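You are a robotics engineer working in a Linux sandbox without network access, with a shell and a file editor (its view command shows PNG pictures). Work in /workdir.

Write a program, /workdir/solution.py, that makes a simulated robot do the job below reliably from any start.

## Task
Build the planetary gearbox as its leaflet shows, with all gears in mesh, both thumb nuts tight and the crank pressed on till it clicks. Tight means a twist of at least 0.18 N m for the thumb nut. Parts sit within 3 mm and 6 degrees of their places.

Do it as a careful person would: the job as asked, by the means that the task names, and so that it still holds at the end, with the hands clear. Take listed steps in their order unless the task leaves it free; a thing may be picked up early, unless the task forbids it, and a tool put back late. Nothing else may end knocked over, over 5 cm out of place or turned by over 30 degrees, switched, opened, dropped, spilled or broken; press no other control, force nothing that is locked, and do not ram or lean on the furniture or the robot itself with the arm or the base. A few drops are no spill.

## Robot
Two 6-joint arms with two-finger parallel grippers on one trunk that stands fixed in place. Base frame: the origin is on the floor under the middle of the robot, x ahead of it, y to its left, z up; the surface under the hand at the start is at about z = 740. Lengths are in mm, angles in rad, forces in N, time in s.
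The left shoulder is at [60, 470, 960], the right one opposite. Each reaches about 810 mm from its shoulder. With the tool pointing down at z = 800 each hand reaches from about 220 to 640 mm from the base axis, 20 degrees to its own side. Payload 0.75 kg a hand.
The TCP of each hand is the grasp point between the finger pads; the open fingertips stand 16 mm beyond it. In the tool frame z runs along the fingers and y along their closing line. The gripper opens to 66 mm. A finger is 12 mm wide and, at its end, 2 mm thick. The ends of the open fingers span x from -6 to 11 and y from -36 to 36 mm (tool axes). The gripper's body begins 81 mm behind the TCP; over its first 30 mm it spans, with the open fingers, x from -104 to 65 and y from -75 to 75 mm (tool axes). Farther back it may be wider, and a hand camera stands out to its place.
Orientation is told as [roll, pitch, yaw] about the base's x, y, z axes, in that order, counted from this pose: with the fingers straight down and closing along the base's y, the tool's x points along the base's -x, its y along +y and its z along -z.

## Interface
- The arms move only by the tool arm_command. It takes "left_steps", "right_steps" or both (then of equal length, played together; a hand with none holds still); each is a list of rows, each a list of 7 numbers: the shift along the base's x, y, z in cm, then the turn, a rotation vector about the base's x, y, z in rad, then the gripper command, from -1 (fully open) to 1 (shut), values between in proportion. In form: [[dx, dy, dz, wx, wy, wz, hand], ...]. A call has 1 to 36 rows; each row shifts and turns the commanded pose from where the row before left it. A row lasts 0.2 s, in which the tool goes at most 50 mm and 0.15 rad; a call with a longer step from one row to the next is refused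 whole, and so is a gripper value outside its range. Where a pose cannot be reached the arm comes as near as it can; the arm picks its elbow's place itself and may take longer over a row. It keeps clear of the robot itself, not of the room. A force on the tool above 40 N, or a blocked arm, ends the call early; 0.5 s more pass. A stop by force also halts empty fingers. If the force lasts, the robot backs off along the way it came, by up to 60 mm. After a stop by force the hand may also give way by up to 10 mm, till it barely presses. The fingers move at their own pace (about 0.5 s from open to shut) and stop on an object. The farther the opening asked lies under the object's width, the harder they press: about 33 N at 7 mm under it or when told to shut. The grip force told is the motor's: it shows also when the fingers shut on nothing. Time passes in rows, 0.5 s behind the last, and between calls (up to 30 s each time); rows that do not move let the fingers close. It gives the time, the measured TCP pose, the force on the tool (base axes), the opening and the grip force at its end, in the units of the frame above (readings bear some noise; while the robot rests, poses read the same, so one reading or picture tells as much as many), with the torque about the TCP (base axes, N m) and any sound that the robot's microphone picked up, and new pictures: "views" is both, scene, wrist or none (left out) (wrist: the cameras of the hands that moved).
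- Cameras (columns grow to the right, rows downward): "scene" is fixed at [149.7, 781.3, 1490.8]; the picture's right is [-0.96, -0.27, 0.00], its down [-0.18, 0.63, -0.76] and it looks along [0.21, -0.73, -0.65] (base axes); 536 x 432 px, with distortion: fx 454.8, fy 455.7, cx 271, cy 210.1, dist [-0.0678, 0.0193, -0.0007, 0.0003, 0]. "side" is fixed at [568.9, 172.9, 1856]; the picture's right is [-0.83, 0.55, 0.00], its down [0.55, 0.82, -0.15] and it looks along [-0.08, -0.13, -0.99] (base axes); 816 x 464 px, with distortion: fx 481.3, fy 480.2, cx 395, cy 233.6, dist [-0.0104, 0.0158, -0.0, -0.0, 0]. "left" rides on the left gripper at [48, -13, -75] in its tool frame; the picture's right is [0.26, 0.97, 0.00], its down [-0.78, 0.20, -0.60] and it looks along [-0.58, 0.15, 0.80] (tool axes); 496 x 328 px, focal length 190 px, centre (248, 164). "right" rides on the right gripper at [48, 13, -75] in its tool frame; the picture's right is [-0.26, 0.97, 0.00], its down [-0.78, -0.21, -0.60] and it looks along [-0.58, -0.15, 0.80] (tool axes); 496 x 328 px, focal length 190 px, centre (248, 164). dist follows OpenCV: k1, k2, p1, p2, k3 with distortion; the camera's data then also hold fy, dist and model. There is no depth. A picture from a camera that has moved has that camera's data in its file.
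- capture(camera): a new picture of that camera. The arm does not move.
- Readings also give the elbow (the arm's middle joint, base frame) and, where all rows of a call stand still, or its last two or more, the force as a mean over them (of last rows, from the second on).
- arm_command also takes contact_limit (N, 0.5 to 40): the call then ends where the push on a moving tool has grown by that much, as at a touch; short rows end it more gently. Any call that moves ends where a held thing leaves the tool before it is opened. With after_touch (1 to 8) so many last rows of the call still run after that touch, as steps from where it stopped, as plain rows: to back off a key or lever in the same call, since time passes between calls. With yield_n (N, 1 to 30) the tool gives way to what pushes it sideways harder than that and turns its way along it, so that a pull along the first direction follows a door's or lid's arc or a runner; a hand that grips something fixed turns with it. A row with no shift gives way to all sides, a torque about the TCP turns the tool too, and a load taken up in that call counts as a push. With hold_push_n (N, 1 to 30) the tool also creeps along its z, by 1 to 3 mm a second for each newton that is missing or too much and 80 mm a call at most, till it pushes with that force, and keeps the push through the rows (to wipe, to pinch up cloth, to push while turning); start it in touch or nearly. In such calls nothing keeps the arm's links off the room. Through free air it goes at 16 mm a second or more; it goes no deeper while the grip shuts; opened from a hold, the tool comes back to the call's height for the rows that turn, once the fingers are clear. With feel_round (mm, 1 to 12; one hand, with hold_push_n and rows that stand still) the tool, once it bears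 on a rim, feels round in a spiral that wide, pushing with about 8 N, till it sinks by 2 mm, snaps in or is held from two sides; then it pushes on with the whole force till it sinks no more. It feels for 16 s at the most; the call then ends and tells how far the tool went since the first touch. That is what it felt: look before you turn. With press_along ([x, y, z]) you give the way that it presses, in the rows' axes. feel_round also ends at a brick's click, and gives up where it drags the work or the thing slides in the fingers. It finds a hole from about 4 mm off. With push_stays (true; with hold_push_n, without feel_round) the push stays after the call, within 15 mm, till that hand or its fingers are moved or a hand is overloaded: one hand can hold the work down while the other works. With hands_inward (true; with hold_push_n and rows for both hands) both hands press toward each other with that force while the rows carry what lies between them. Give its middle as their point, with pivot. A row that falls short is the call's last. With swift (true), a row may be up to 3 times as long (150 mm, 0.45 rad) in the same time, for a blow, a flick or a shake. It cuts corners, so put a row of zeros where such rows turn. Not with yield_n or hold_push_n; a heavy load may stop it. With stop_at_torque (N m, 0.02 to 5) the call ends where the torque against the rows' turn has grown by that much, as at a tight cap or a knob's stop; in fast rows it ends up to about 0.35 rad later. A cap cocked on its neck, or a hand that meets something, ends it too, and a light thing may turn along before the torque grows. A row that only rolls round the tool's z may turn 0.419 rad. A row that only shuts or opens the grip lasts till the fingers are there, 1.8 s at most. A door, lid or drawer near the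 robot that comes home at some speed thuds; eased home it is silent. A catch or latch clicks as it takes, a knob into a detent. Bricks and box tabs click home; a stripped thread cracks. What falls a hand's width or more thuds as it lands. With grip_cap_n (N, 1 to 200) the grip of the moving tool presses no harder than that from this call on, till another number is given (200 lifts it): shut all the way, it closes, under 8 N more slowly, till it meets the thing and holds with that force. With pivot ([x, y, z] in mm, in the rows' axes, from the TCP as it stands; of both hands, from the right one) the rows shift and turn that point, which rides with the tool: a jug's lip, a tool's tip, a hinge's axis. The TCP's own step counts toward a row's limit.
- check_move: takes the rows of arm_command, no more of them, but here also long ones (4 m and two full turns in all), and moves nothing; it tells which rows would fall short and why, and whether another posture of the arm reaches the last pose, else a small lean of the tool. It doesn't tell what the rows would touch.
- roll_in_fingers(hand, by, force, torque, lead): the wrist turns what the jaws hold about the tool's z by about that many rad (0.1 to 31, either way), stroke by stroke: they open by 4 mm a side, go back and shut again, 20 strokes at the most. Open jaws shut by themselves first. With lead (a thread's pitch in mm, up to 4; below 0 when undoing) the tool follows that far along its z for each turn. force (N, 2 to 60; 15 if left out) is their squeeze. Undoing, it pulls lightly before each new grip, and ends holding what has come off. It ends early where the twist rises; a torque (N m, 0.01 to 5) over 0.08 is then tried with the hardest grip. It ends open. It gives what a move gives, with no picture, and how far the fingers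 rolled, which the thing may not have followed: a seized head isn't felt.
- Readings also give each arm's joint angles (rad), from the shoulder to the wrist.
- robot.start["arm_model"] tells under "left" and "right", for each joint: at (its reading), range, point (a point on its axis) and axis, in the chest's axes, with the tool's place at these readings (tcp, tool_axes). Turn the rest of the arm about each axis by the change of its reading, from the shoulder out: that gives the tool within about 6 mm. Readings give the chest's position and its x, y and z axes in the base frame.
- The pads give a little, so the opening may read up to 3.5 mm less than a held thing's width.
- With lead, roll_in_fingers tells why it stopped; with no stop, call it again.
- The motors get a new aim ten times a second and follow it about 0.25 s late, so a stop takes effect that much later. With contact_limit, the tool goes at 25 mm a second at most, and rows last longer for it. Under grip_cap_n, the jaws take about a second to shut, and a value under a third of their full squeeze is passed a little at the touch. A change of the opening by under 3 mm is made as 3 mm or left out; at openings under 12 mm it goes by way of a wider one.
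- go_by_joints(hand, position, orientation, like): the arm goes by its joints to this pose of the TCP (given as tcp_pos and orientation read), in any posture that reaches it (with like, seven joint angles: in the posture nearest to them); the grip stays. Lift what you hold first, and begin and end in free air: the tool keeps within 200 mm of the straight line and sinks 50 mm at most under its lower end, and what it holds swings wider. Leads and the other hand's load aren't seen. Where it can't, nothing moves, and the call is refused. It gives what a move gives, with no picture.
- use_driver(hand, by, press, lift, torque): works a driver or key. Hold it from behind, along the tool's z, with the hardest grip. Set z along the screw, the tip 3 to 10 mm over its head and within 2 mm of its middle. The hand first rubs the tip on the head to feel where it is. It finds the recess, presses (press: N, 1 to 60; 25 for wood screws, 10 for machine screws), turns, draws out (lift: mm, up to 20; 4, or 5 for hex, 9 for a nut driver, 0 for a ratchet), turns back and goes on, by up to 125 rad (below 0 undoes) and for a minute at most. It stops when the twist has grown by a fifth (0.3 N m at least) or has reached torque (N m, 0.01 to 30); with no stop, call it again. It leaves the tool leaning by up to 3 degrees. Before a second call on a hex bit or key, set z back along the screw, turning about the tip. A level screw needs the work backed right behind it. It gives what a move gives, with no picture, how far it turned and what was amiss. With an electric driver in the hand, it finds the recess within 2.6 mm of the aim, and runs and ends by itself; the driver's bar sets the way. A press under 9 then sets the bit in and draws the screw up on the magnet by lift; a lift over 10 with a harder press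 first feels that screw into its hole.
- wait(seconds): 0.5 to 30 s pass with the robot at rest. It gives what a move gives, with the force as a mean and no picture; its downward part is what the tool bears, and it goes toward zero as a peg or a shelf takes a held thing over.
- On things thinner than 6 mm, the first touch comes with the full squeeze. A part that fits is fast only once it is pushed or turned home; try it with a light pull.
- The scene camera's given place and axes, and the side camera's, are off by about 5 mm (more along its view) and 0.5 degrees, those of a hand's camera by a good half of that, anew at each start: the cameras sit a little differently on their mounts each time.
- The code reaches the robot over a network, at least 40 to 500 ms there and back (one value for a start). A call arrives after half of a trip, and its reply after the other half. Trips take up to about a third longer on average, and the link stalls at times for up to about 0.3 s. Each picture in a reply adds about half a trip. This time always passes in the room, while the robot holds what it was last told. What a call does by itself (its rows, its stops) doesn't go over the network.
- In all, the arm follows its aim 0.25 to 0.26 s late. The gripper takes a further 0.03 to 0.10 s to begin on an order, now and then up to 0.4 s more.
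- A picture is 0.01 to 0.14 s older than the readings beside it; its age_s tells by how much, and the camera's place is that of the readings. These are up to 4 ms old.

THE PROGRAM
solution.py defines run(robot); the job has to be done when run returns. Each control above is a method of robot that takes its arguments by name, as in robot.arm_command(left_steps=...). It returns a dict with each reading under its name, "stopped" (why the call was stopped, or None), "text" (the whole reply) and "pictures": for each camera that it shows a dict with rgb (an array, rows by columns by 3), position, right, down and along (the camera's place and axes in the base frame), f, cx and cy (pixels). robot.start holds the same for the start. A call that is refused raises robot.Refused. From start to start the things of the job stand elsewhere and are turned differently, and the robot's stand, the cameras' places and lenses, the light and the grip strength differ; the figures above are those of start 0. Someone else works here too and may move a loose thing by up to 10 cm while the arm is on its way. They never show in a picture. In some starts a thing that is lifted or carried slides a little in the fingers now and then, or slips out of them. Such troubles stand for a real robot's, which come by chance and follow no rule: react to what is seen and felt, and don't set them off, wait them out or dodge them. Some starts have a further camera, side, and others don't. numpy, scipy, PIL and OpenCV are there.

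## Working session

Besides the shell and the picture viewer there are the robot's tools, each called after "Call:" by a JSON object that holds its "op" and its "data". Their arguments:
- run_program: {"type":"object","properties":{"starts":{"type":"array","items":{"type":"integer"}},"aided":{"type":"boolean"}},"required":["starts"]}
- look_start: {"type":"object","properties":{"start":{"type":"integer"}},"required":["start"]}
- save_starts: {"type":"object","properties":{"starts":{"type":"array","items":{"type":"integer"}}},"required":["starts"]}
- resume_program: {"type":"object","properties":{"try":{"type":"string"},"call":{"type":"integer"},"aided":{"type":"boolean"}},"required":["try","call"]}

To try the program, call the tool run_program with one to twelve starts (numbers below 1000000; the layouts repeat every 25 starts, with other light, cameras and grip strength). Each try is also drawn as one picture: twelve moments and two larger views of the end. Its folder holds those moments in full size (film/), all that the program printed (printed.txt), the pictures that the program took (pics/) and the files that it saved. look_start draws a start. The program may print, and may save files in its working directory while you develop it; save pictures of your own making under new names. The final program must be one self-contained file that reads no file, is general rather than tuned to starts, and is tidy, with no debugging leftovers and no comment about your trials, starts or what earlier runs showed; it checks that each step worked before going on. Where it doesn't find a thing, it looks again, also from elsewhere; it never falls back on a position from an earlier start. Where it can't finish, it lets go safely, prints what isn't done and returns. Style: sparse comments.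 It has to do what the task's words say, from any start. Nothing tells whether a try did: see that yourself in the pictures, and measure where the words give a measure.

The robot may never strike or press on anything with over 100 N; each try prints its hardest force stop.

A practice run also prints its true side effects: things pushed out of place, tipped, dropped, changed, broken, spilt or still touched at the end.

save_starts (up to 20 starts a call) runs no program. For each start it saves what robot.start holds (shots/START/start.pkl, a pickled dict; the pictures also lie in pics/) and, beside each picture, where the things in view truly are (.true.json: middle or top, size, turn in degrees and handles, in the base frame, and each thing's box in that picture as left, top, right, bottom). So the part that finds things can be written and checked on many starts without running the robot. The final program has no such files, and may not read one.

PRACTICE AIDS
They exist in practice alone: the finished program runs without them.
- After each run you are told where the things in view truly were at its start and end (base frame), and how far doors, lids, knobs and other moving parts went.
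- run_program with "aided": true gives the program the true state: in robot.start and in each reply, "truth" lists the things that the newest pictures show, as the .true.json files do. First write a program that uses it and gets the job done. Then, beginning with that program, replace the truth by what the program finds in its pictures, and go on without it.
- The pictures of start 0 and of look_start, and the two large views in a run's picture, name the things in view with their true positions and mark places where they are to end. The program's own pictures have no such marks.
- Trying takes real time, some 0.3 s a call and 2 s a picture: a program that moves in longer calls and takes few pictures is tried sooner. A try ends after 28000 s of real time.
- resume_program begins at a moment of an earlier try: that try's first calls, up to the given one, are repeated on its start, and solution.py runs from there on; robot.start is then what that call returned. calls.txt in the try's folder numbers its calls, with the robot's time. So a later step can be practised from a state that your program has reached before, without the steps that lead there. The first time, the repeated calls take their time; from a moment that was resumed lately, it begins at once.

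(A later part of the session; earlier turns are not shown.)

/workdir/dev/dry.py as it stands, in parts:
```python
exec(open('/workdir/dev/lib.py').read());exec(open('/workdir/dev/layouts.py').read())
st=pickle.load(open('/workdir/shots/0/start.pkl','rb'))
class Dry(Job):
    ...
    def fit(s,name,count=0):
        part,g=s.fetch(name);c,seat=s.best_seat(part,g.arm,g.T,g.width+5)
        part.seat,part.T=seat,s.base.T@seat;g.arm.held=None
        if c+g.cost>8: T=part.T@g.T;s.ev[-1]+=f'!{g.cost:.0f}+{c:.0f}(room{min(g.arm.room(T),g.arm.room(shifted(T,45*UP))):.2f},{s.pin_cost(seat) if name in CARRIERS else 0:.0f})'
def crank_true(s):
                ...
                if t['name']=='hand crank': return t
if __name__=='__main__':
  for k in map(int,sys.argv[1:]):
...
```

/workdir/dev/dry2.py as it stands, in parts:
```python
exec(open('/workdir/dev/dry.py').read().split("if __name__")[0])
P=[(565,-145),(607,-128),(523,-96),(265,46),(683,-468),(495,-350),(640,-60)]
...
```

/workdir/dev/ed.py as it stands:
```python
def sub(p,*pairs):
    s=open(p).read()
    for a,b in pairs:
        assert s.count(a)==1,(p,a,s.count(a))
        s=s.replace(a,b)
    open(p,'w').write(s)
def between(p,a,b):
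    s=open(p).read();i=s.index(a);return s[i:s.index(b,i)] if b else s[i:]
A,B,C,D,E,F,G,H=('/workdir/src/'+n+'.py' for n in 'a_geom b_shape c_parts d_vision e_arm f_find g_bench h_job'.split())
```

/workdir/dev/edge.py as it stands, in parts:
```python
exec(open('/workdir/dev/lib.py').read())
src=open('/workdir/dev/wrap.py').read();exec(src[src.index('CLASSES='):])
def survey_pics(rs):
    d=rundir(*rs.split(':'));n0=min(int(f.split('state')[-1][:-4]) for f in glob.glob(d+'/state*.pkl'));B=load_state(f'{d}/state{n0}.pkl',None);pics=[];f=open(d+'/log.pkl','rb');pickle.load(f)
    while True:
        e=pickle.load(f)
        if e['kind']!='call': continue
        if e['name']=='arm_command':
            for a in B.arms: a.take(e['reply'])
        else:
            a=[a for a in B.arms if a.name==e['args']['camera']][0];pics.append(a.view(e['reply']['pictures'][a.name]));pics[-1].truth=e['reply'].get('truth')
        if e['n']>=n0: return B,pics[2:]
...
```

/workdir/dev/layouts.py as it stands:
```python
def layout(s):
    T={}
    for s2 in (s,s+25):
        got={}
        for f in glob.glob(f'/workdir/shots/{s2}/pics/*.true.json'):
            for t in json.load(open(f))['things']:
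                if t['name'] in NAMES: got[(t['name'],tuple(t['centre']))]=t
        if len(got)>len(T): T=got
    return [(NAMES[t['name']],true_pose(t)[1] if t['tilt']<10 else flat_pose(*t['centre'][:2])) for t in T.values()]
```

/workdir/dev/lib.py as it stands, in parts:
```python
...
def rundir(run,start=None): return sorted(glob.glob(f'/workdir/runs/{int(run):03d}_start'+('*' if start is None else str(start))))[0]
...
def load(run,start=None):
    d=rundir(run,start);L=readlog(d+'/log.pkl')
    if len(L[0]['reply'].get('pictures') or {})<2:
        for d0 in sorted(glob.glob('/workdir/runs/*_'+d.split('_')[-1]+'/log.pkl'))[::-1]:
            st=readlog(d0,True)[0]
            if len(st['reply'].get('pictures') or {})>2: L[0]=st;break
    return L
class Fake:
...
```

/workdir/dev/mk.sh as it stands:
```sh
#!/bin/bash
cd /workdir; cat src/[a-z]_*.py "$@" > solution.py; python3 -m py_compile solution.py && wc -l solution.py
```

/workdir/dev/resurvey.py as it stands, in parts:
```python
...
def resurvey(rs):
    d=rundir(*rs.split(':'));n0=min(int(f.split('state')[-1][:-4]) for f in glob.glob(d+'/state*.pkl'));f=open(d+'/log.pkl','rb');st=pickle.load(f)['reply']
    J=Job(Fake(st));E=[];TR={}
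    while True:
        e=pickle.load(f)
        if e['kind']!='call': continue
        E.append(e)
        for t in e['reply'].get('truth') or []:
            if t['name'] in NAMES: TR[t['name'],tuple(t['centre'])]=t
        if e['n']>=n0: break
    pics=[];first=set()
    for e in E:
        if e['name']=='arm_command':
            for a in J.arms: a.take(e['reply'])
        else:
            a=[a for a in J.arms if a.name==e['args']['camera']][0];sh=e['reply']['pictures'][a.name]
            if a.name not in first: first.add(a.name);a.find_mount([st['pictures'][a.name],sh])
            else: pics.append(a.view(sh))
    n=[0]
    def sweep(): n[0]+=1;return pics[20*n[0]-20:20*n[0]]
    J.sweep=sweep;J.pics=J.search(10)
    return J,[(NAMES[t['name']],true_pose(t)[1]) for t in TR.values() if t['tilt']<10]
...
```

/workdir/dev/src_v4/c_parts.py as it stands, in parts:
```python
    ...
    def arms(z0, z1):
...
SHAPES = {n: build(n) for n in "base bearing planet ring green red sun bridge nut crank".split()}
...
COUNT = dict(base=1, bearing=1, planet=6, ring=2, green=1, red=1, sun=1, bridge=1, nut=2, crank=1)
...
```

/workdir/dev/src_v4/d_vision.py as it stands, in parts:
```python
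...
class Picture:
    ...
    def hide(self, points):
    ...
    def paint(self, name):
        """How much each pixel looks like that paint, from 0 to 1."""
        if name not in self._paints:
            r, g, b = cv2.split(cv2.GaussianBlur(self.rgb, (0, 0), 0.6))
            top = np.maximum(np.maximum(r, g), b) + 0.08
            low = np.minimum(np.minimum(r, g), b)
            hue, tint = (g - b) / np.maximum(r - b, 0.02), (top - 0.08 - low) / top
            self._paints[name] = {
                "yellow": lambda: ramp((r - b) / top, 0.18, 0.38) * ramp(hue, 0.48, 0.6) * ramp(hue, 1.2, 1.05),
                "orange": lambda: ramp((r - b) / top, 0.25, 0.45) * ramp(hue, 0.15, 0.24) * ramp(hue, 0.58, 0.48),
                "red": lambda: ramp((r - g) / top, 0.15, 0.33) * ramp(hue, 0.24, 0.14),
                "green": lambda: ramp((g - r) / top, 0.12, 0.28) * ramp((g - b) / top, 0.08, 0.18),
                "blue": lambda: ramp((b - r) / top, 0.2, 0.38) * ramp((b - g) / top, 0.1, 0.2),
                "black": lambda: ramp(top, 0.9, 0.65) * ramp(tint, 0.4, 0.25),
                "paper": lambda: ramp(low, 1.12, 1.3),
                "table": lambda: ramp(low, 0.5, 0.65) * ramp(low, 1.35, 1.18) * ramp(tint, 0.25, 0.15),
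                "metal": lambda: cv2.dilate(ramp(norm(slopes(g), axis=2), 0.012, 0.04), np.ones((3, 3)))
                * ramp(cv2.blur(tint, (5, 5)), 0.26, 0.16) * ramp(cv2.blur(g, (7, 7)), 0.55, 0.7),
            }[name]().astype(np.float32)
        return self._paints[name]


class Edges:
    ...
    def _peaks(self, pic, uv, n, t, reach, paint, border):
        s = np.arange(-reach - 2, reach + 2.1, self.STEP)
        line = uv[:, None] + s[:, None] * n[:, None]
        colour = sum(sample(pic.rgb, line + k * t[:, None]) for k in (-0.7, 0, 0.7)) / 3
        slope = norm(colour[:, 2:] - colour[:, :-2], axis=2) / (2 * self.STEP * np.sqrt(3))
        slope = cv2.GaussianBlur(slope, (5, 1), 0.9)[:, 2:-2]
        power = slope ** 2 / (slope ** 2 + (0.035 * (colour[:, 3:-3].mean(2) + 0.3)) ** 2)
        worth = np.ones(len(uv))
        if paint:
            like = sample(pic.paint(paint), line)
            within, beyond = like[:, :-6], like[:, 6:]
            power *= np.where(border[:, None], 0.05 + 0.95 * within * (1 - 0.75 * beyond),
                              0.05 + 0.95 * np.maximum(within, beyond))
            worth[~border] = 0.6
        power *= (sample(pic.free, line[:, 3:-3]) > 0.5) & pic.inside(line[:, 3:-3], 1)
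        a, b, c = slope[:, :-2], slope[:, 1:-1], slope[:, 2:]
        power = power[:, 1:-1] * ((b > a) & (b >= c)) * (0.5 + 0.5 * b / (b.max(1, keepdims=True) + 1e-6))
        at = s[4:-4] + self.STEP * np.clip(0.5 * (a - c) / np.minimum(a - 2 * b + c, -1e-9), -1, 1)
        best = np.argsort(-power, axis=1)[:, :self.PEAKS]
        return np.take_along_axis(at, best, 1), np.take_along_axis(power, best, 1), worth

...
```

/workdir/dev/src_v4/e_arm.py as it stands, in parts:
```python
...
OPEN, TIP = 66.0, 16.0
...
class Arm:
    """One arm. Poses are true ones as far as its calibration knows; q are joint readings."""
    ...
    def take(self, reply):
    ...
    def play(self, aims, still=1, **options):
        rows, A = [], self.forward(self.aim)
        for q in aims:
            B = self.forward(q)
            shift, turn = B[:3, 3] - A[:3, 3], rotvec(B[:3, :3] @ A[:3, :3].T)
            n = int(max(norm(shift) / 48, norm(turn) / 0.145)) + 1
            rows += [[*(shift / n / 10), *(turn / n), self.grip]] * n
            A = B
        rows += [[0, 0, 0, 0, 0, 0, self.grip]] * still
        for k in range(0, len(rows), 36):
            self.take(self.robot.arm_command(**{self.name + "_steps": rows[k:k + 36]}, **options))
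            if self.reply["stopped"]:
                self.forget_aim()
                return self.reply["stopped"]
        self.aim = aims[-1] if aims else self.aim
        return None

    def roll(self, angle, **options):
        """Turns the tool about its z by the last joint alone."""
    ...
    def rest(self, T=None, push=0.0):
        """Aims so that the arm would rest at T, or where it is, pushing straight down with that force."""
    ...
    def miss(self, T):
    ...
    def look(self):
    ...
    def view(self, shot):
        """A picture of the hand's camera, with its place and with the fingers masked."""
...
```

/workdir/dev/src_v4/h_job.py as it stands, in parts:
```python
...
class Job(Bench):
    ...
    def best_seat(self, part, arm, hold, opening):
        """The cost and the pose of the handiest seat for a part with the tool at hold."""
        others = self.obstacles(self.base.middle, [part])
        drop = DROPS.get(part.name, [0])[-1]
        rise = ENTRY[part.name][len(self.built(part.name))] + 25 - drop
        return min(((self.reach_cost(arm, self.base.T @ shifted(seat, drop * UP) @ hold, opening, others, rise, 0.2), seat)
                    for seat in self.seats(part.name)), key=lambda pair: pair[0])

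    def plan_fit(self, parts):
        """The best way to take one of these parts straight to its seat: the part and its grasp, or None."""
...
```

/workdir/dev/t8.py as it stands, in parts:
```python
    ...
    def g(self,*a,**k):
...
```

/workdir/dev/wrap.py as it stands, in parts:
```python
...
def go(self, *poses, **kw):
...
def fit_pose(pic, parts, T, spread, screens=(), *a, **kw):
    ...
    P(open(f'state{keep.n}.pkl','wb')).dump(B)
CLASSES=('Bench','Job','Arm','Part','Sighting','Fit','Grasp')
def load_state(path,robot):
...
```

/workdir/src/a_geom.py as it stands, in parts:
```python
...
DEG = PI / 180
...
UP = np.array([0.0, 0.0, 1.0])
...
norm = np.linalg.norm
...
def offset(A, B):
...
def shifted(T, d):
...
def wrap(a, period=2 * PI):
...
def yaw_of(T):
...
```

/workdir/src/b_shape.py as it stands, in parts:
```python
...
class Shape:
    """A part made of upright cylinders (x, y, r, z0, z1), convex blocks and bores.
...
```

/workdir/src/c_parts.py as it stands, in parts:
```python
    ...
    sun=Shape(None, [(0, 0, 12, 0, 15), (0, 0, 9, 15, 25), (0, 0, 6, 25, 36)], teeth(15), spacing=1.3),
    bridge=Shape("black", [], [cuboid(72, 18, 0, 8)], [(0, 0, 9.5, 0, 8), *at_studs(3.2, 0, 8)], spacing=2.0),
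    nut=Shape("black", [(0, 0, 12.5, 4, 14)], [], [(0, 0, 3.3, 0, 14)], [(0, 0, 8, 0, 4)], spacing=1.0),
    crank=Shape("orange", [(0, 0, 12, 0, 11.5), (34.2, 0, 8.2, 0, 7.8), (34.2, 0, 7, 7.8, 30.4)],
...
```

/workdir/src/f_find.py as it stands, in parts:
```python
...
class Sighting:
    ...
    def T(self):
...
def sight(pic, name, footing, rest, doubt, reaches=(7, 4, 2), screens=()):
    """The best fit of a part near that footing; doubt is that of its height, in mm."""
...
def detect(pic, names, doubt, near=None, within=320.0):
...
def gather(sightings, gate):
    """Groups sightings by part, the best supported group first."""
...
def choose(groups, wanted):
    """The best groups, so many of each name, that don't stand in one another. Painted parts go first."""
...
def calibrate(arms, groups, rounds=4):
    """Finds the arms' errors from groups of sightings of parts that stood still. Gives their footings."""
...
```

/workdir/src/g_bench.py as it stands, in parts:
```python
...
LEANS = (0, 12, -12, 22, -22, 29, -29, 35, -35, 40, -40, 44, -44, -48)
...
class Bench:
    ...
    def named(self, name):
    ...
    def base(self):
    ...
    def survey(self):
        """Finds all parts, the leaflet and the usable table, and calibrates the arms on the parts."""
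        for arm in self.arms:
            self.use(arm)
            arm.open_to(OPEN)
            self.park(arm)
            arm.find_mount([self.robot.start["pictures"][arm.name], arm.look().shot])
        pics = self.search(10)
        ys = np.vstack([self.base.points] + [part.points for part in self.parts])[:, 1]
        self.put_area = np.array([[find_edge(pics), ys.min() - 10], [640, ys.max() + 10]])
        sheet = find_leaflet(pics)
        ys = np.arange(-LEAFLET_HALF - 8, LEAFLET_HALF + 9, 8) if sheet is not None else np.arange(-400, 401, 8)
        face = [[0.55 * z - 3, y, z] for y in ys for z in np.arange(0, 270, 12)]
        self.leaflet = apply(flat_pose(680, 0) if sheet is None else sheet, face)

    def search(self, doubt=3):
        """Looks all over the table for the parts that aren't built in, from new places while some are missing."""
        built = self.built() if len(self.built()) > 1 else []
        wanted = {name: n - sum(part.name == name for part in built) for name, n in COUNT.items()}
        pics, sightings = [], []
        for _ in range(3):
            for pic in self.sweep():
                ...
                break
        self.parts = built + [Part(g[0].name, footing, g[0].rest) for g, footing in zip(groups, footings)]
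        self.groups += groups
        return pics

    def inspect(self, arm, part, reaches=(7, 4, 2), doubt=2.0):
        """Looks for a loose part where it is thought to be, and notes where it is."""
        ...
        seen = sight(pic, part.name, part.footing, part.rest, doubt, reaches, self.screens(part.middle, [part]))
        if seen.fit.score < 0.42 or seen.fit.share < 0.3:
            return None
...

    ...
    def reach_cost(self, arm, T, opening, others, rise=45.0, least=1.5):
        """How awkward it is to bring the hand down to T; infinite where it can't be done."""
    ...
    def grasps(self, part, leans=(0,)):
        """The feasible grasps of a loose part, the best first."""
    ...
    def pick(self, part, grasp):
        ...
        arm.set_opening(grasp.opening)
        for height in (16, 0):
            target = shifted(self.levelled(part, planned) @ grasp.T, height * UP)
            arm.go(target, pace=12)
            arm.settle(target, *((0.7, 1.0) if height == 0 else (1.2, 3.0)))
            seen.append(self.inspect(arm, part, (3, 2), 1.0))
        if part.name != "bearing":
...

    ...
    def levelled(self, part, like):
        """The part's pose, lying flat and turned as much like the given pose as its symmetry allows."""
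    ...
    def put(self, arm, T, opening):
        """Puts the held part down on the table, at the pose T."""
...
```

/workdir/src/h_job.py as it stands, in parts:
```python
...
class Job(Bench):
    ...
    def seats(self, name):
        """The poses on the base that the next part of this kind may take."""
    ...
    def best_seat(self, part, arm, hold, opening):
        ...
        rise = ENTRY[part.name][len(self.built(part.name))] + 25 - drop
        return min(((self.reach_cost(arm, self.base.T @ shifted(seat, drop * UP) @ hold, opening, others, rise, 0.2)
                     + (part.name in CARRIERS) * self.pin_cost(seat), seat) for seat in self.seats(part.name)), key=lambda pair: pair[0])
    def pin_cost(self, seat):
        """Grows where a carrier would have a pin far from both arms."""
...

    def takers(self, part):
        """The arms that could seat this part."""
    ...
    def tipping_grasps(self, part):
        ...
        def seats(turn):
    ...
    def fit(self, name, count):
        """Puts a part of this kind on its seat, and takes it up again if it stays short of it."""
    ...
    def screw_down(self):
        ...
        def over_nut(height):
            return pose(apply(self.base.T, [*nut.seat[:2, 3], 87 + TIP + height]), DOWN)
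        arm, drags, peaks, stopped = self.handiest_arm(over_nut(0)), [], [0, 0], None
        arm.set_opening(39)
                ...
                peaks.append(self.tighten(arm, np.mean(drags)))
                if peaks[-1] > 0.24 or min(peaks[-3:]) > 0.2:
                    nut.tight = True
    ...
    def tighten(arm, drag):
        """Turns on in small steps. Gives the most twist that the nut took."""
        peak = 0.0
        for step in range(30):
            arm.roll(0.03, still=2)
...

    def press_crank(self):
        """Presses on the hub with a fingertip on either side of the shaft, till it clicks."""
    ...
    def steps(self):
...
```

```bash
cd /workdir; cat > /tmp/e.py <<'EOF'
exec(open('/workdir/dev/ed.py').read())
sub(H,(between(H,'        return min(((self.reach_cost(arm, self.base.T @ shifted(seat','    def takers'),'''        return min(((self.reach_cost(arm, self.base.T @ shifted(seat, drop * UP) @ hold, opening, others, rise, 0.2), seat)
                    for seat in self.seats(part.name)), key=lambda pair: pair[0])

'''))
sub('/workdir/dev/dry.py',(",{s.pin_cost(seat) if name in CARRIERS else 0:.0f}",""))
EOF
python3 /tmp/e.py; cat > /tmp/t.py <<'EOF'
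import sys;sys.argv=['','4']
exec(open('/workdir/dev/dry.py').read())
p=B.named('crank')[0];print(p.T[:3,3],yaw_of(p.T)/DEG,p.rest,len(B.grasps(p,LEANS)),[(g.arm.name,round(g.lean/DEG)) for g in B.tipping_grasps(p)],B.put_area,crank_true(4))
EOF
EDGE=297 python3 /tmp/t.py; cat dev/dry2.py
```

```text
4 17 6s (suL) (brL) [baser-22 -130] beL (grR-22) grR riL plR plR plR reR riL!6+3(room0.46) plR (plR-12) plR (plR-40) plR suL brL nuL nuL FAIL there is no way to move the crank
[620.07   6.8  752.  ] -7.611742086442862 2 0 [] [[ 297.   -447.6 ]
 [ 640.    385.45]] None
exec(open('/workdir/dev/dry.py').read().split("if __name__")[0])
P=[(565,-145),(607,-128),(523,-96),(265,46),(683,-468),(495,-350),(640,-60)]
for x,y in P:
    out=[]
    for yaw in range(0,360,40):
        B=Dry(Fake(st));B.ev=[]
        B.parts=[Part('base',flat_pose(352,0,yaw=0.6)),Part('crank',flat_pose(x,y,yaw=yaw*DEG)@pose([-15,10,0]),2)];B.base.seat=np.eye(4)
        if x<300: B.base.T=flat_pose(375,-30,yaw=0.6)
        B.leaflet=apply(flat_pose(735,0),[[0.55*z-3,y,z] for y in np.arange(-220,221,8) for z in np.arange(0,270,12)])
        try: B.fit('crank');out.append(str(len(B.ev)))
        except Trouble as e: out.append('F'+str(len(B.ev)))
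    print(x,y,' '.join(out),flush=True)
```

```bash
cd /workdir; cat > /tmp/t.py <<'EOF'
exec(open('/workdir/dev/dry.py').read().split("if __name__")[0])
R=[]
for k in range(25):
    for n,T in layout(k): R.append((round(min(norm(T[:2,3]-[60,s*470]) for s in(-1,1))),k,n,T[:2,3].round().tolist()))
R.sort(reverse=True);print(R[:14]);print([r for r in R if r[2]=='crank'][:8],len([r for r in R if r[2]=='crank']))
EOF
python3 /tmp/t.py
```

```text
[(720, 1, 'bearing', [652.0, -61.0]), (715, 17, 'nut', [636.0, 47.0]), (711, 10, 'planet', [644.0, -65.0]), (711, 3, 'bearing', [652.0, -77.0]), (710, 13, 'nut', [612.0, 24.0]), (709, 24, 'green', [753.0, -321.0]), (708, 18, 'nut', [618.0, 34.0]), (706, 24, 'base', [617.0, 36.0]), (701, 5, 'planet', [635.0, -69.0]), (699, 24, 'planet', [691.0, -169.0]), (696, 22, 'sun', [733.0, -291.0]), (696, 4, 'planet', [730.0, -280.0]), (694, 9, 'red', [609.0, -46.0]), (694, 7, 'red', [601.0, 35.0])]
[(469, 1, 'crank', [421.0, -171.0])] 1
```

```bash
cd /workdir; cat > /tmp/e.py <<'EOF'
exec(open('/workdir/dev/ed.py').read())
sub(D,('''        if paint:
            like''','''        if paint not in (None, "glossy black"):
            like'''),
('self._paints[name] = {','self._paints[name] = {'),('}[name]().astype','}[name.split()[-1]]().astype'))
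sub(C,('bridge=Shape("black"','bridge=Shape("glossy black"'),('nut=Shape("black"','nut=Shape("glossy black"'))
sub(G,('pics = self.search(10)','pics = self.search(calibrated=False)'),
(between(G,'    def search(self','        self.parts = built +'),'''    def search(self, calibrated=True):
        """Looks all over the table for the parts that aren't built in, from new places while some are missing."""
        built = self.built() if len(self.built()) > 1 else []
        wanted = {name: n - sum(part.name == name for part in built) for name, n in COUNT.items()}
        names, pics, sightings = [name for name in wanted if wanted[name]], [], []
        for _ in range(3):
            new = self.sweep()
            for pic in new if built else ():
                pic.hide(np.vstack([part.points for part in built]))
            if not pics and not calibrated:
                rough = [seen for pic in new for seen in detect(pic, names, 10)]
                for gate in (35, 18):
                    calibrate(self.arms, choose(gather(rough, gate), wanted))
            pics += new
            sightings += [seen for pic in new for seen in detect(pic, names, 3)]
            groups = choose(gather(sightings, 14), wanted)
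            footings = calibrate(self.arms, groups + self.groups)
            if len(groups) == sum(wanted.values()):
                break
'''))
sub('/workdir/dev/resurvey.py',('J.search(10)','J.search(False)'))
EOF
python3 /tmp/e.py; (python3 dev/resurvey.py 31:1 31:2 31:3 32:4 32:5 > /tmp/d1.txt 2>&1 & python3 dev/resurvey.py 32:6 32:7 32:8 32:9  > /tmp/d2.txt 2>&1; wait); cat /tmp/d1.txt /tmp/d2.txt
```

```text
31:1 17 [('sun', 0.5, 0.18)] 37s 240.0
31:2 17 [('planet', 0.1, 0.23)] 36s 242.5
31:3 17 [] 35s 247.5
32:4 17 [('planet', 0.6, 0.32)] 31s 295.0
32:5 17 [('sun', 0.2, 0.38)] 38s 242.5
32:6 17 [('planet', 0.8, 0.36), ('sun', 0.6, 0.24)] 37s 250.0
32:7 17 [] 34s 242.5
32:8 17 [('planet', 0.2, 0.33), ('planet', 0.4, 0.27)] 33s 242.5
32:9 17 [('planet', 0.8, 0.27)] 33s 245.0
```

```bash
cd /workdir; cat > dev/refit.py <<'EOF'
exec(open('/workdir/dev/lib.py').read())
src=open('/workdir/dev/wrap.py').read();exec(src[src.index('CLASSES='):])
def stream(rs):
    """yields (log entry, last picture)"""
    d=rundir(*rs.split(':'));n0=min(int(f.split('state')[-1][:-4]) for f in glob.glob(d+'/state*.pkl'));B=load_state(f'{d}/state{n0}.pkl',None);f=open(d+'/log.pkl','rb');pickle.load(f);shot=None;cache=[None,None]
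    def pic():
        if cache[0] is not shot: a=[a for a in B.arms if a.name==shot[0]][0];a.width=shot[2];cache[:]=shot,a.view(shot[1])
        return cache[1]
    while True:
        try: e=pickle.load(f)
        except (EOFError,pickle.UnpicklingError): return
        if e['kind']=='call':
            if e['name']=='arm_command':
                for a in B.arms: a.take(e['reply'])
            else: h=e['args']['camera'];shot=(h,e['reply']['pictures'][h],[a for a in B.arms if a.name==h][0].width)
        yield e,pic
if __name__=='__main__':
  for rs in sys.argv[2:]:
    out=[]
    for e,pic in stream(rs):
        if e['kind']=='fit' and e['who']=='sight' and e['parts'][0][0] in sys.argv[1].split(','):
            p=pic();P=[(SHAPES[n],T) for n,T in e['parts']];S=[(SHAPES[n],T) for n,T in e['screens']]
            a,b=(fit_pose(p,P,e['T0'],e['spread'],S,r) for r in((3,2),(8,4,2)))
            out.append(f"{e['parts'][0][0][0]}{e['n']}:{e['score']*100:.0f}>{a.score*100:.0f}/{b.score*100:.0f}({norm(offset(a.T,b.T)[:2]):.1f},{norm(offset(a.T,e['T'])[:2]):.1f})")
    print(rs,' '.join(out),flush=True)
EOF
(python3 dev/refit.py nut,bridge 31:1 31:2 31:3 32:4 32:5 > /tmp/d1.txt 2>&1 & python3 dev/refit.py nut,bridge 32:6 32:7 32:8 32:9  > /tmp/d2.txt 2>&1; wait); cat /tmp/d1.txt /tmp/d2.txt | cut -c1-700
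```

```text
31:1 b51:58>91/91(0.0,0.1) b55:57>93/93(0.0,0.2) b62:55>91/91(0.0,0.2) b73:60>91/91(0.0,0.0) n198:82>4/7(7.0,7.0) n198:82>5/6(10.6,5.3) n198:67>6/11(8.3,6.1) n198:68>47/63(5.7,1.6) n198:74>14/27(5.9,3.9) n198:61>10/16(6.4,5.9) n198:78>46/41(6.3,2.9) n198:31>5/5(0.6,8.0) n198:77>46/46(0.9,3.4) n198:69>16/14(1.8,4.3) n198:80>0/0(0.0,2.5) n198:79>0/0(0.0,2.8) b198:90>17/18(11.0,5.9) n198:17>5/15(20.1,3.5) n198:23>47/48(5.0,6.1) b198:84>12/16(5.7,3.1) n198:33>45/46(4.0,3.5) n198:20>11/28(16.0,8.6) n198:35>17/15(1.5,4.9) n198:22>5/8(8.8,7.1) b198:75>16/16(0.7,5.0) b198:22>19/19(0.8,1.9) n198:26>3/16(12.1,8.9) b198:25>7/18(22.6,16.5) n198:23>23/16(6.9,4.6) n198:28>4/5(17.8,18.9) n198:43>43/44(2.9,
31:2 b51:57>85/85(0.0,0.0) b58:57>85/85(0.0,0.2) b61:56>85/85(0.0,0.0) b72:59>91/91(0.0,0.0) b611:59>89/89(0.0,0.0) b614:58>91/91(0.0,0.1) b619:52>87/87(0.0,0.0) n668:50>79/80(0.1,0.2) n671:40>77/77(0.0,0.5) n676:31>70/70(0.0,0.6) n860:51>80/80(0.0,0.0) n864:42>75/75(0.0,1.1) n867:46>70/70(0.0,0.3) n878:50>80/80(0.0,0.1) n880:60>80/80(0.0,0.2) n884:47>77/77(0.0,0.4) n889:32>71/70(0.0,0.4)
31:3 b51:63>91/91(0.0,0.0) b58:63>93/93(0.0,0.0) b63:51>91/91(0.0,0.0) b74:72>89/89(0.0,0.0) n344:76>2/3(17.6,3.1) n344:67>0/0(0.0,3.7) n344:65>18/33(6.0,4.6) n344:65>12/17(4.3,5.5) n344:45>36/29(2.1,6.7) n344:72>30/30(3.4,5.2) n344:74>61/56(6.9,5.2) n344:57>18/17(0.3,7.0) n344:12>8/9(4.8,6.6) n344:74>0/0(0.0,1.7) n344:15>5/9(7.6,4.1) n344:73>0/0(0.0,2.9) b344:73>35/35(4.1,6.0) b344:59>13/14(2.1,1.0) n344:10>1/2(9.3,2.5) b344:20>3/7(10.2,8.6) n344:16>12/20(15.0,14.2) n344:68>32/58(18.3,14.5) n344:20>45/44(5.4,4.9) n344:8>24/21(3.6,0.7) b344:81>6/18(15.7,15.4) n344:27>2/2(7.7,10.7) n344:28>13/15(0.3,8.0) b344:33>34/34(0.0,1.2) b774:51>83/82(0.0,3.4) b779:27>26/85(1.7,2.9) b783:11>21/85(2.9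,5.
32:4 b52:61>89/89(0.0,0.0) b54:65>91/91(0.0,0.0) b56:59>90/90(0.0,0.0) b66:53>85/85(0.0,0.1) b644:54>86/86(0.0,0.0) b647:53>88/88(0.0,0.1) b651:49>83/83(0.0,0.1) n675:54>78/78(0.1,0.0) n680:42>77/78(0.0,0.0) n685:29>63/63(0.0,0.0) n923:58>77/77(0.1,0.2) n927:43>80/80(0.0,0.0) n930:34>70/70(0.1,0.1)
32:5 b51:52>88/88(0.0,0.0) b55:45>86/86(0.0,0.0) b60:45>84/84(0.0,0.0) b70:63>89/89(0.0,0.0) b631:59>87/87(0.0,0.0) b634:54>85/85(0.0,0.1) b637:51>87/87(0.0,0.1) n668:53>79/79(0.0,0.1) n672:42>79/79(0.0,0.0) n675:32>70/71(0.0,0.0) n834:67>80/80(0.1,0.3) n837:60>78/78(0.1,0.6) n844:56>72/67(0.2,0.7) n854:67>82/82(0.0,0.4) n856:67>78/78(0.0,0.3) n859:55>75/75(0.0,0.4) n864:34>69/69(0.0,0.1)
32:6 b52:31>81/81(0.0,0.1) n93:39>14/21(12.3,3.5) n93:24>32/32(0.9,4.6) n93:75>21/26(14.6,2.2) n93:26>8/8(0.5,5.2) n93:71>28/34(4.4,3.5) n93:64>8/19(5.2,7.2) n93:35>17/19(3.1,1.4) n93:35>10/10(0.6,5.2) b93:55>26/26(0.1,5.7) n93:70>9/11(7.7,4.4) n93:26>26/42(3.4,6.8) b93:74>16/18(4.0,7.8) n93:75>15/20(9.3,3.6) n93:20>13/14(1.0,1.3) n93:56>31/42(7.2,10.6) n93:69>25/31(7.3,2.7) n93:23>15/17(1.9,2.0) b93:40>25/49(4.6,5.8) n93:73>29/26(4.4,1.8) n93:29>26/27(0.8,2.7) b93:28>31/39(4.4,5.6) n93:35>38/36(0.9,5.3) n93:43>37/65(9.3,9.2) n93:30>52/31(4.5,1.0) b114:30>66/80(3.4,3.5) b155:75>6/9(10.4,9.7) n155:19>26/24(2.6,4.8) n155:15>15/19(5.0,2.3) n155:70>14/15(1.1,2.4) n155:25>0/0(0.0,7.6) b155:21>18/
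32:7 b52:63>86/86(0.0,0.0) b55:63>85/85(0.0,0.1) b57:56>78/78(0.0,0.0) b67:57>86/86(0.0,0.0) b582:54>85/85(0.0,0.1) b585:53>88/88(0.0,0.1) b588:50>86/86(0.0,0.0) n614:50>79/80(0.0,0.2) n617:54>78/78(0.0,0.2) n621:48>73/73(0.0,0.1) n781:44>78/77(0.0,0.3) n784:42>75/75(0.1,0.5) n787:43>70/70(0.1,0.6) n797:52>77/77(0.1,0.7) n799:57>75/75(0.0,0.4) n801:41>71/70(0.1,0.1) n803:28>61/61(0.0,0.3)
32:8 n93:81>2/6(18.3,0.7) n93:79>5/8(17.4,4.5) n93:77>30/30(1.0,6.5) n93:66>6/17(8.9,4.0) n93:54>14/24(14.9,1.5) n93:29>22/23(6.2,6.9) n93:69>4/5(3.4,4.9) n93:59>25/40(9.3,4.1) n93:30>13/12(10.4,5.2) n93:11>1/1(0.2,3.3) n93:75>49/41(6.7,7.2) b93:53>16/17(3.0,5.2) n93:77>32/42(6.9,1.2) n93:26>29/27(2.0,7.7) b93:72>22/30(6.0,3.1) n93:74>0/0(0.0,3.3) n93:22>19/27(6.3,7.0) b93:78>8/11(7.7,1.0) b93:35>13/21(14.9,8.7) n93:80>0/0(0.0,7.3) n93:29>53/56(1.9,4.8) n93:18>30/27(15.0,6.6) n93:22>28/32(5.3,5.7) n93:28>27/29(2.7,2.9) n93:30>15/40(29.0,10.3) n93:15>1/2(6.4,5.4) b93:63>33/31(4.0,3.6) n93:29>1/1(0.1,3.9) n93:33>11/14(4.9,2.6) b93:82>83/84(0.3,1.1) b93:43>47/50(2.1,2.6) b96:59>85/85(0.0,0.0) b
32:9 b51:47>88/88(0.0,0.0) b54:46>89/89(0.0,0.0) b56:48>91/91(0.0,0.0) b66:66>89/89(0.0,0.0) n567:32>2/2(3.3,0.9) n567:75>0/0(0.0,3.9) n567:72>42/51(6.2,4.4) n567:74>7/22(7.1,3.4) n567:83>0/0(0.0,1.6) n567:38>0/0(0.0,3.7) n567:8>2/2(5.6,6.0) n567:74>27/30(5.8,4.9) n567:14>12/13(1.2,9.5) n567:9>3/11(16.0,1.9) n567:75>41/42(0.2,1.2) n567:21>25/29(9.6,4.8) b567:67>32/35(2.0,4.1) n567:27>2/3(3.8,5.5) b567:70>23/35(8.7,3.1) n567:11>1/1(0.4,4.8) n567:24>27/31(5.8,3.6) b567:22>10/17(12.1,7.3) b567:25>22/20(0.6,11.7) b567:19>45/45(2.2,7.5) n567:6>20/27(7.4,7.8) b567:76>18/17(2.7,2.6) n567:21>24/29(7.8,1.5) b567:81>89/89(0.0,0.1) n567:26>40/53(3.8,2.8) b602:65>89/89(0.0,0.0) b605:62>91/91(0.0,0.0) b6
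```

```bash
cd /workdir; grep -h "tighten " runs/03[12]_start*/notes.txt | awk '{printf "%s%s/%s ", $1,$3,$5}'; echo; cat dev/tw.py; cat > /tmp/t.py <<'EOF'
exec(open('/workdir/dev/lib.py').read())
f=open(rundir(32,4)+'/log.pkl','rb');last=None
while True:
    try: e=pickle.load(f)
    except EOFError: break
    for t in (e.get('reply') or {}).get('truth') or []:
        if t['name']=='thumb nut' and e.get('n') in (915,): print(t)
EOF
python3 /tmp/t.py
```

```text
[835]0.2/0.06 [846]0.28/0.06 [818]0.13/0.06 [842]0.19/0.07 [855]0.27/0.06 [1222]0.17/0.08 [1245]0.34/0.07 [975]0.28/0.05 [830]0.19/0.07 [851]0.13/0.07 [873]0.21/0.07 [904]0.24/0.07 [918]0.27/0.07 [1085]0.27/0.07 [829]0.27/0.06 [1034]0.29/0.06 [776]0.29/0.05 [964]0.25/0.06 [888]0.27/0.07 [1042]0.28/0.08 [799]0.26/0.04 [975]0.09/0.07 [993]0.19/0.07 [1010]0.31/0.07 
exec(open('/workdir/dev/lib.py').read())
for rs in sys.argv[1:]:
    L=load(*rs.split(':'));on=False;out=[];arms={h:Arm(Fake(L[0]['reply']),h) for h in('left','right')};q0=None
    for e in L:
        if e['kind']=='note' and 'STEP' in e['text']:
            on='tightening' in e['text']
            if out: print(rs,' '.join(out[-110:]));out=[]
        if on and e['kind']=='call' and e['name']=='arm_command':
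            h='left' if 'left_steps' in e['args'] else 'right';a=arms[h];q0=a.q[5];a.take(e['reply']);rows=e['args'][h+'_steps']
            if 'stop_at_torque' in e['args']:
                if e['reply']['stopped']: out.append('\n  STOP@%.2f:%d'%(a.side*a.q[5],100*a.twist))
            elif len(rows)==3 and abs(norm(rows[0][3:6])-0.03)<1e-4: out.append('%d'%(100*a.twist))
        if on and e['kind']=='note' and 'tighten ' in e['text']: out.append('=%s/'%e['text'].split()[2])
{'name': 'thumb nut', 'centre': [540.0, 363.0, 747.0], 'size': [26.0, 26.0, 14.0], 'yaw': 58.0, 'tilt': 0, 'foot_top_z': [740.0, 754.0]}
{'name': 'thumb nut', 'centre': [396.0, 41.0, 826.0], 'size': [26.0, 26.0, 14.0], 'yaw': 0.0, 'tilt': 0, 'foot_top_z': [819.0, 833.0]}
```

```bash
cd /workdir; cat > /tmp/e.py <<'EOF'
exec(open('/workdir/dev/ed.py').read())
sub(G,(between(G,'    def inspect(self','        if seen.fit.score < 0.42'),'''    def inspect(self, arm, part, doubt=2.0):
        """Looks for a loose part where it is thought to be, and notes where it is."""
        pic, screens = arm.look(), self.screens(part.middle, [part])
        doubt = 0.25 if part.name == "bearing" else doubt
        seen = max((sight(pic, part.name, part.footing, part.rest, doubt, reaches, screens) for reaches in ((3, 2), (8, 4, 2))),
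                   key=lambda s: s.fit.score)
'''),
('''        for height in (16, 0):
            target = shifted(self.levelled(part, planned) @ grasp.T, height * UP)
            arm.go(target, pace=12)
''','''        for k, height in enumerate((16, 0, 0)):
            target = shifted(self.levelled(part, planned) @ grasp.T, height * UP)
            if k == 2 and norm(arm.miss(target)[:2]) < 1.8:
                break
            arm.go(target, pace=12)
'''),('self.inspect(arm, part, (3, 2), 1.0)','self.inspect(arm, part, 1.0)'))
sub(H,('87 + TIP + height','86 + TIP + height'),
('''                if peaks[-1] > 0.24 or min(peaks[-3:]) > 0.2:''','''                if peaks[-1] > 0.26 or (len(peaks) > 3 and sorted(peaks)[-2] > 0.215):'''),
('[], [0, 0], None','[], [], None'),
(between(H,'''        peak = 0.0
''','    def press_crank'),'''        arm.rest(push=7)
        twists, peak = [], 0.0
        for step in range(32):
            arm.roll(0.03, still=4)
            twists.append(arm.twist - drag)
            twist = min(twists[-1], np.mean(twists[-2:])) if step == 0 else np.mean(twists[-2:])
            peak = max(peak, twist)
            if peak > 0.3 or twist < peak - 0.14 or (step > 7 and peak < 0.08):
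                break
        return peak

'''),('Turns on in small steps. Gives','Turns on in small steps, bearing down so that the base stays put. Gives'))
sub('/workdir/dev/tw.py',('len(rows)==3 and','len(rows) in(3,5) and'))
EOF
python3 /tmp/e.py; cat > dev/cfg.py <<'EOF'
RESUME[0]='/workdir/runs/032_start4/state707.pkl'
Job.put_area=np.array([[297.,-450],[640,380]])
EOF
dev/mk.sh dev/wrap.py dev/t8.py dev/cfg.py
```

```text
1856 solution.py
```

Call:
{"op": "resume_program", "data": {"try": "032_start4", "call": 707, "aided": true}}

```text
start 4: the program ran to its end; ended at 2709 s after 790 calls; force stops 0; side effects: none; picture: runs/033_start4/film.png
truly, at the start (base frame, mm): gearbox base middle [521.0, -18.0, 786.0], turned -78.0 degrees; thrust bearing middle [494.0, 187.0, 744.0], turned 49.0 degrees; pulley carrier middle [662.0, -175.0, 755.0], turned 61.0 degrees; geared carrier middle [561.0, -167.0, 756.0], turned -22.0 degrees; ring gear middle [615.0, 181.0, 750.0], turned -33.0 degrees; ring gear middle [360.0, 178.0, 750.0], turned -179.0 degrees; planet gear middle [343.0, -351.0, 747.0], turned -166.0 degrees; planet gear middle [447.0, -239.0, 747.0], turned -18.0 degrees; planet gear middle [669.0, -421.0, 747.0], turned -14.0 degrees; planet gear middle [473.0, -400.0, 747.0], turned 29.0 degrees; planet gear middle [466.0, -147.0, 747.0], turned -156.0 degrees; planet gear middle [730.0, -280.0, 747.0], turned -21.0 degrees; sun gear middle [338.0, 46.0, 758.0], turned -33.0 degrees; bridge bar middle [405.0, 35.0, 744.0], turned -88.0 degrees; thumb nut middle [540.0, 363.0, 747.0], turned 58.0 degrees; thumb nut middle [457.0, 319.0, 747.0], turned 94.0 degrees
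truly, at the end (base frame, mm): gearbox base middle [321.0, -43.0, 785.0], turned 154.0 degrees; thrust bearing middle [321.0, -43.0, 753.0], turned -48.0 degrees; pulley carrier middle [326.0, -39.0, 773.0], turned 34.0 degrees; geared carrier middle [323.0, -36.0, 791.0], turned 68.0 degrees; ring gear middle [320.0, -43.0, 800.0], turned 154.0 degrees; ring gear middle [321.0, -43.0, 780.0], turned 154.0 degrees; planet gear middle [345.0, -25.0, 783.0], turned -13.0 degrees; planet gear middle [331.0, -14.0, 802.0], turned 41.0 degrees; planet gear middle [293.0, -30.0, 781.0], turned -11.0 degrees; planet gear middle [323.0, -72.0, 782.0], turned 77.0 degrees; planet gear middle [290.0, -46.0, 801.0], turned -18.0 degrees; sun gear middle [320.0, -43.0, 813.0], turned -100.0 degrees; bridge bar middle [319.0, -43.0, 814.0], turned -26.0 degrees; thumb nut middle [264.0, -16.0, 823.0], turned -106.0 degrees; thumb nut middle [375.0, -70.0, 827.0], turned -64.0 degrees; hand crank middle [387.0, -240.0, 756.0], turned -101.0 degrees
[1045] TROUBLE the base isn't where it was | [1102] TROUBLE the base isn't where it was | [1234] TROUBLE the base isn't where it was | [1297] TROUBLE the base isn't where it was | [1363] TROUBLE the base isn't where it was | [1423] TROUBLE the base isn't where it was | [1487] TROUBLE the base isn't where it was | FAILED at the crank: the base isn't where it was
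```

```bash
cd /workdir; cat runs/033_start4/notes.txt | cut -c1-150 | head -30; python3 dev/tw.py 33:4; cat > dev/bw.py <<'EOF'
exec(open('/workdir/dev/lib.py').read())
f=open(rundir(*sys.argv[1].split(':'))+'/log.pkl','rb');last=None;o=[];a=Arm(Fake(pickle.load(open('/workdir/shots/0/start.pkl','rb'))),'left')
while True:
    try: e=pickle.load(f)
    except EOFError: break
    if not int(sys.argv[2])<=(e.get('n') or 0)<=int(sys.argv[3]): continue
    for t in (e.get('reply') or {}).get('truth') or []:
        if t['name']=='gearbox base':
            v=np.r_[t['centre'][:2],t['yaw']]
            if last is None or np.abs(v-last).max()>2.5: o.append(f"{e.get('n')}:{v[0]:.0f},{v[1]:.0f},{v[2]:.0f}");last=v
print(' '.join(o))
EOF
python3 dev/bw.py 33:4 700 1100
```

```text
[707] STEP 16 tightening a nut
[843] tighten 0.23 drag 0.08
[860] tighten 0.32 drag 0.08
[863] STEP 17 the nut
[875] pick nut left lean 0 at [547.9 360.5 740. ] w 23.1 cost 1.1
[894] lower nut short -0.4 miss [-0.7  0.3] F [ 0.6 -1.5  2.3]
[894] inserted nut [ 0.6 -0.7  5.6]
[898] stands nut 4.6 [289.0, -23.0, 832.0] yaw -11.0 tilt 0 z [825.0, 839.0]
[898] STEP 18 tightening a nut
[1040] tighten 0.23 drag 0.09
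[1045] TROUBLE the base isn't where it was
[1088] search 17 []
[1102] TROUBLE the base isn't where it was
[1145] search 17 []
[1198] tighten 0.3 drag 0.08
[1201] STEP 19 the crank
[1212] pick crank right lean 29 at [ 392.5 -270.6  752.7] w 52.6 cost 4.1
[1217] lower crank short -0.6 miss [-1.4 -0.1] F [-6.8 -4.   8.3]
[1220] put [ 387.  -240.   743.7]
[1232] pick crank right lean 0 at [ 388.1 -238.3  740. ] w 22.9 cost 1.2
[1234] TROUBLE the base isn't where it was
[1239] lower crank short -0.1 miss [0.5 0.3] F [-7.1 -3.8 14.9]
[1242] put [ 388.1 -238.3  740. ]
[1284] search 17 []
[1295] pick crank right lean 0 at [ 388.5 -236.6  739.9] w 22.9 cost 1.2
[1297] TROUBLE the base isn't where it was
[1302] lower crank short -0.0 miss [-1.2 -1. ] F [-6.7 -5.5 13.2]
[1305] put [ 388.5 -236.6  739.9]
[1347] search 17 []
[1361] pick crank right lean 0 at [ 391.2 -233.2  739.6] w 22.9 cost 1.2
33:4 
  STOP@1.73:-8 21 19 24 28 22 24 32 29 29 31 30 28 24 31 27 25 18 19 21 15 20 17 8 =0.23/ 17 21 29 35 35 35 37 41 =0.32/
33:4 
  STOP@1.00:-22 12 20 18 14 21 13 19 21 27 19 25 20 23 22 22 26 30 29 31 33 25 27 26 33 26 28 26 32 23 27 31 21 =0.23/ 
  STOP@-2.75:-39 
  STOP@-2.70:-42 6 8 4 2 15 17 30 33 29 33 35 28 38 35 32 35 29 35 37 34 36 36 35 27 37 34 37 37 =0.3/
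708:344,5,-152 910:342,8,-151 926:339,7,-152 954:336,6,-152 968:331,4,-154 980:326,3,-156 997:323,4,-158 1027:322,4,-161 1029:323,1,-163 1031:323,-1,-166 1033:325,-4,-168 1035:325,-7,-171 1037:325,-10,-173 1039:326,-13,-176 1097:329,-19,-179
```

```bash
cd /workdir; cat > dev/tw2.py <<'EOF'
exec(open('/workdir/dev/lib.py').read())
st=pickle.load(open('/workdir/shots/0/start.pkl','rb'));arms={h:Arm(Fake(st),h) for h in('left','right')}
for rs in sys.argv[1:]:
  f=open(rundir(*rs.split(':'))+'/log.pkl','rb');on=False;out=[]
  while True:
    try: e=pickle.load(f)
    except EOFError: break
    if e['kind']=='note' and 'STEP' in e['text']:
        on='tightening' in e['text']
        if out: print(rs,' '.join(out[-70:]));out=[]
    if on and e['kind']=='call' and e['name']=='arm_command':
        h='left' if 'left_steps' in e['args'] else 'right';a=arms[h];a.take(e['reply']);rows=e['args'][h+'_steps'];TR=e['reply'].get('truth') or []
        N=[t for t in TR if t['name']=='thumb nut' and norm(np.array(t['centre'][:2])-a.reading[:2,3])<40];b=[t for t in TR if t['name']=='gearbox base']
        s=f"({N[0]['yaw']-b[0]['yaw']:.0f},{b[0]['yaw']:.0f})" if N and b else ''
        if 'stop_at_torque' in e['args']:
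            if e['reply']['stopped']: out.append('\n  STOP@%.2f:%d'%(a.side*a.q[5],100*a.twist)+s);last=s
        elif len(rows) in(3,5) and abs(norm(rows[0][3:6])-0.03)<1e-4: out.append('%d'%(100*a.twist)+(s if s!=last else ''));last=s
    if on and e['kind']=='note' and 'tighten ' in e['text']: out.append('=%s/'%e['text'].split()[2])
EOF
python3 dev/tw2.py 33:4 32:5 32:7 32:8 32:9 31:2
```

```text
33:4 
  STOP@1.73:-8(168,-151) 21(167,-151) 19(165,-151) 24(164,-151) 28(162,-151) 22(160,-151) 24(159,-151) 32(157,-151) 29(155,-151) 29(154,-151) 31(152,-151) 30 28(151,-151) 24 31(150,-151) 27 25 18(149,-151) 19 21 15 20 17 8 =0.23/ 17 21 29(148,-151) 35(147,-151) 35(146,-151) 35(144,-151) 37(143,-151) 41(141,-151) =0.32/
33:4 
  STOP@1.00:-22(144,-158) 12(142,-159) 20(141,-159) 18(139,-159) 14(138,-160) 21(137,-160) 13(135,-160) 19(133,-160) 21(131,-160) 27(130,-160) 19(128,-160) 25(126,-160) 20(125,-160) 23(123,-160) 22(121,-160) 22(120,-160) 26(118,-160) 30(117,-160) 29(115,-160) 31(114,-161) 33(114,-162) 25(113,-163) 27(112,-164) 26(112,-166) 33(112,-167) 26(111,-168) 28(111,-169) 26(111,-171) 32(110,-171) 23(109,-173) 27(110,-175) 31(109,-176) 21(109,-177) =0.23/ 
  STOP@-2.75:-39(109,-179) 
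  STOP@-2.70:-42(-246,175) 6(-246,174) 8 4 2 15 17 30(-247,174) 33(-248,174) 29(-249,173) 33(-250,173) 35(-252,173) 28(-252,171) 38(-253,171) 35(-254,170) 32(-254,169) 35(-255,168) 29(-255,166) 35(-256,165) 37(-256,164) 34(-257,163) 36(-257,162) 36(-258,161) 35(-258,159) 27(-259,159) 37(-259,157) 34(-259,156) 37(-259,155) 37(-260,154) =0.3/
32:5 
  STOP@2.02:-22(203,-130) 4 18 12 11 17(202,-129) 12 14 16 24(201,-129) 24(200,-129) 21(199,-129) 26(198,-129) 24(197,-129) 28(197,-130) 24(196,-130) 25(195,-130) 32(194,-130) 21(193,-130) 32(192,-131) 20(192,-132) =0.27/
32:5 
  STOP@0.89:-24(253,-133) 16(252,-132) 19(250,-132) 20(248,-132) 19(246,-132) 28(245,-132) 25(243,-132) 22(241,-132) 29(241,-133) 28(239,-133) 32(238,-134) 32(237,-134) 34(236,-135) =0.29/
32:7 
  STOP@1.97:-25(255,-128) 3 -3(256,-128) 12 18(255,-128) 23(254,-128) 18(253,-128) 23(251,-128) 16(249,-128) 23(248,-128) 25(245,-127) 24(244,-127) 22(242,-127) 27(241,-127) 26(239,-127) 26(238,-127) 22(236,-127) 27(235,-127) 22(233,-127) 33(232,-127) =0.29/
32:7 
  STOP@-1.74:-18(39,-130) 20 20(37,-130) 24(35,-130) 23(34,-130) 23(32,-130) 24(30,-130) 28(28,-130) 28(27,-130) 30(25,-130) 27(24,-130) 28(23,-130) 31(22,-130) 6 =0.25/
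32:8 
  STOP@1.50:-22(27,-157) 19(27,-158) 17(26,-158) 22(24,-158) 24(22,-158) 24(20,-158) 24(18,-158) 20(17,-158) 29(15,-158) 27(14,-158) 27(12,-158) 32(10,-158) 33(8,-158) 30(7,-158) 33(5,-158) =0.27/
32:8 
  STOP@0.87:-30(202,-158) 23(201,-158) 32(200,-158) 25(198,-158) 29(197,-158) 29(195,-158) 28(193,-158) 30(192,-158) 32(191,-159) 35(190,-159) =0.28/
32:9 
  STOP@1.32:-11(178,-144) 10(177,-144) 10 16 19 21 17(176,-144) 20(174,-144) 22(173,-144) 18(172,-144) 20(170,-144) 21(169,-144) 28(168,-144) 25(166,-143) 30(165,-143) 16(164,-144) =0.26/
32:9 
  STOP@1.38:-11(108,-140) 15 14 8 1 =0.09/ 
  STOP@-2.48:-26(98,-140) 25 26(97,-140) 26(96,-140) 26(96,-141) 21 23 15 24(95,-141) 13 =0.19/ 23(94,-140) 27(92,-140) 25(92,-141) 33(90,-141) 28(89,-141) 30(88,-141) 37(87,-141) =0.31/
31:2 
  STOP@0.90:-18(-12,-157) 16(-13,-157) 19(-14,-157) 17(-16,-157) 19(-17,-157) 19 17(-18,-157) 13 13 7 -3 =0.13/ 26(-19,-157) 18(-20,-157) 21(-22,-157) 21(337,-157) 23(335,-157) 23(334,-157) 23(333,-157) 24 23(332,-157) 21(333,-157) 16 14(332,-157) 14 12 =0.19/ 26(331,-157) 29(330,-157) 33(328,-157) =0.27/
31:2 
  STOP@0.66:-17(112,-168) 13(110,-167) 13(109,-167) 10(109,-168) 14(107,-168) 20(106,-168) 17(104,-168) 23(102,-168) 20(100,-167) 18(98,-167) 21(97,-167) 24(95,-167) 20(94,-167) 9 =0.17/ 20(93,-167) 22(91,-167) 26(89,-167) 30(88,-167) 26(86,-167) 21(85,-167) 28(83,-167) 27(81,-167) 28(80,-167) 24(78,-167) 29(76,-167) 28(74,-167) 32(73,-167) 40(71,-167) =0.34/
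```

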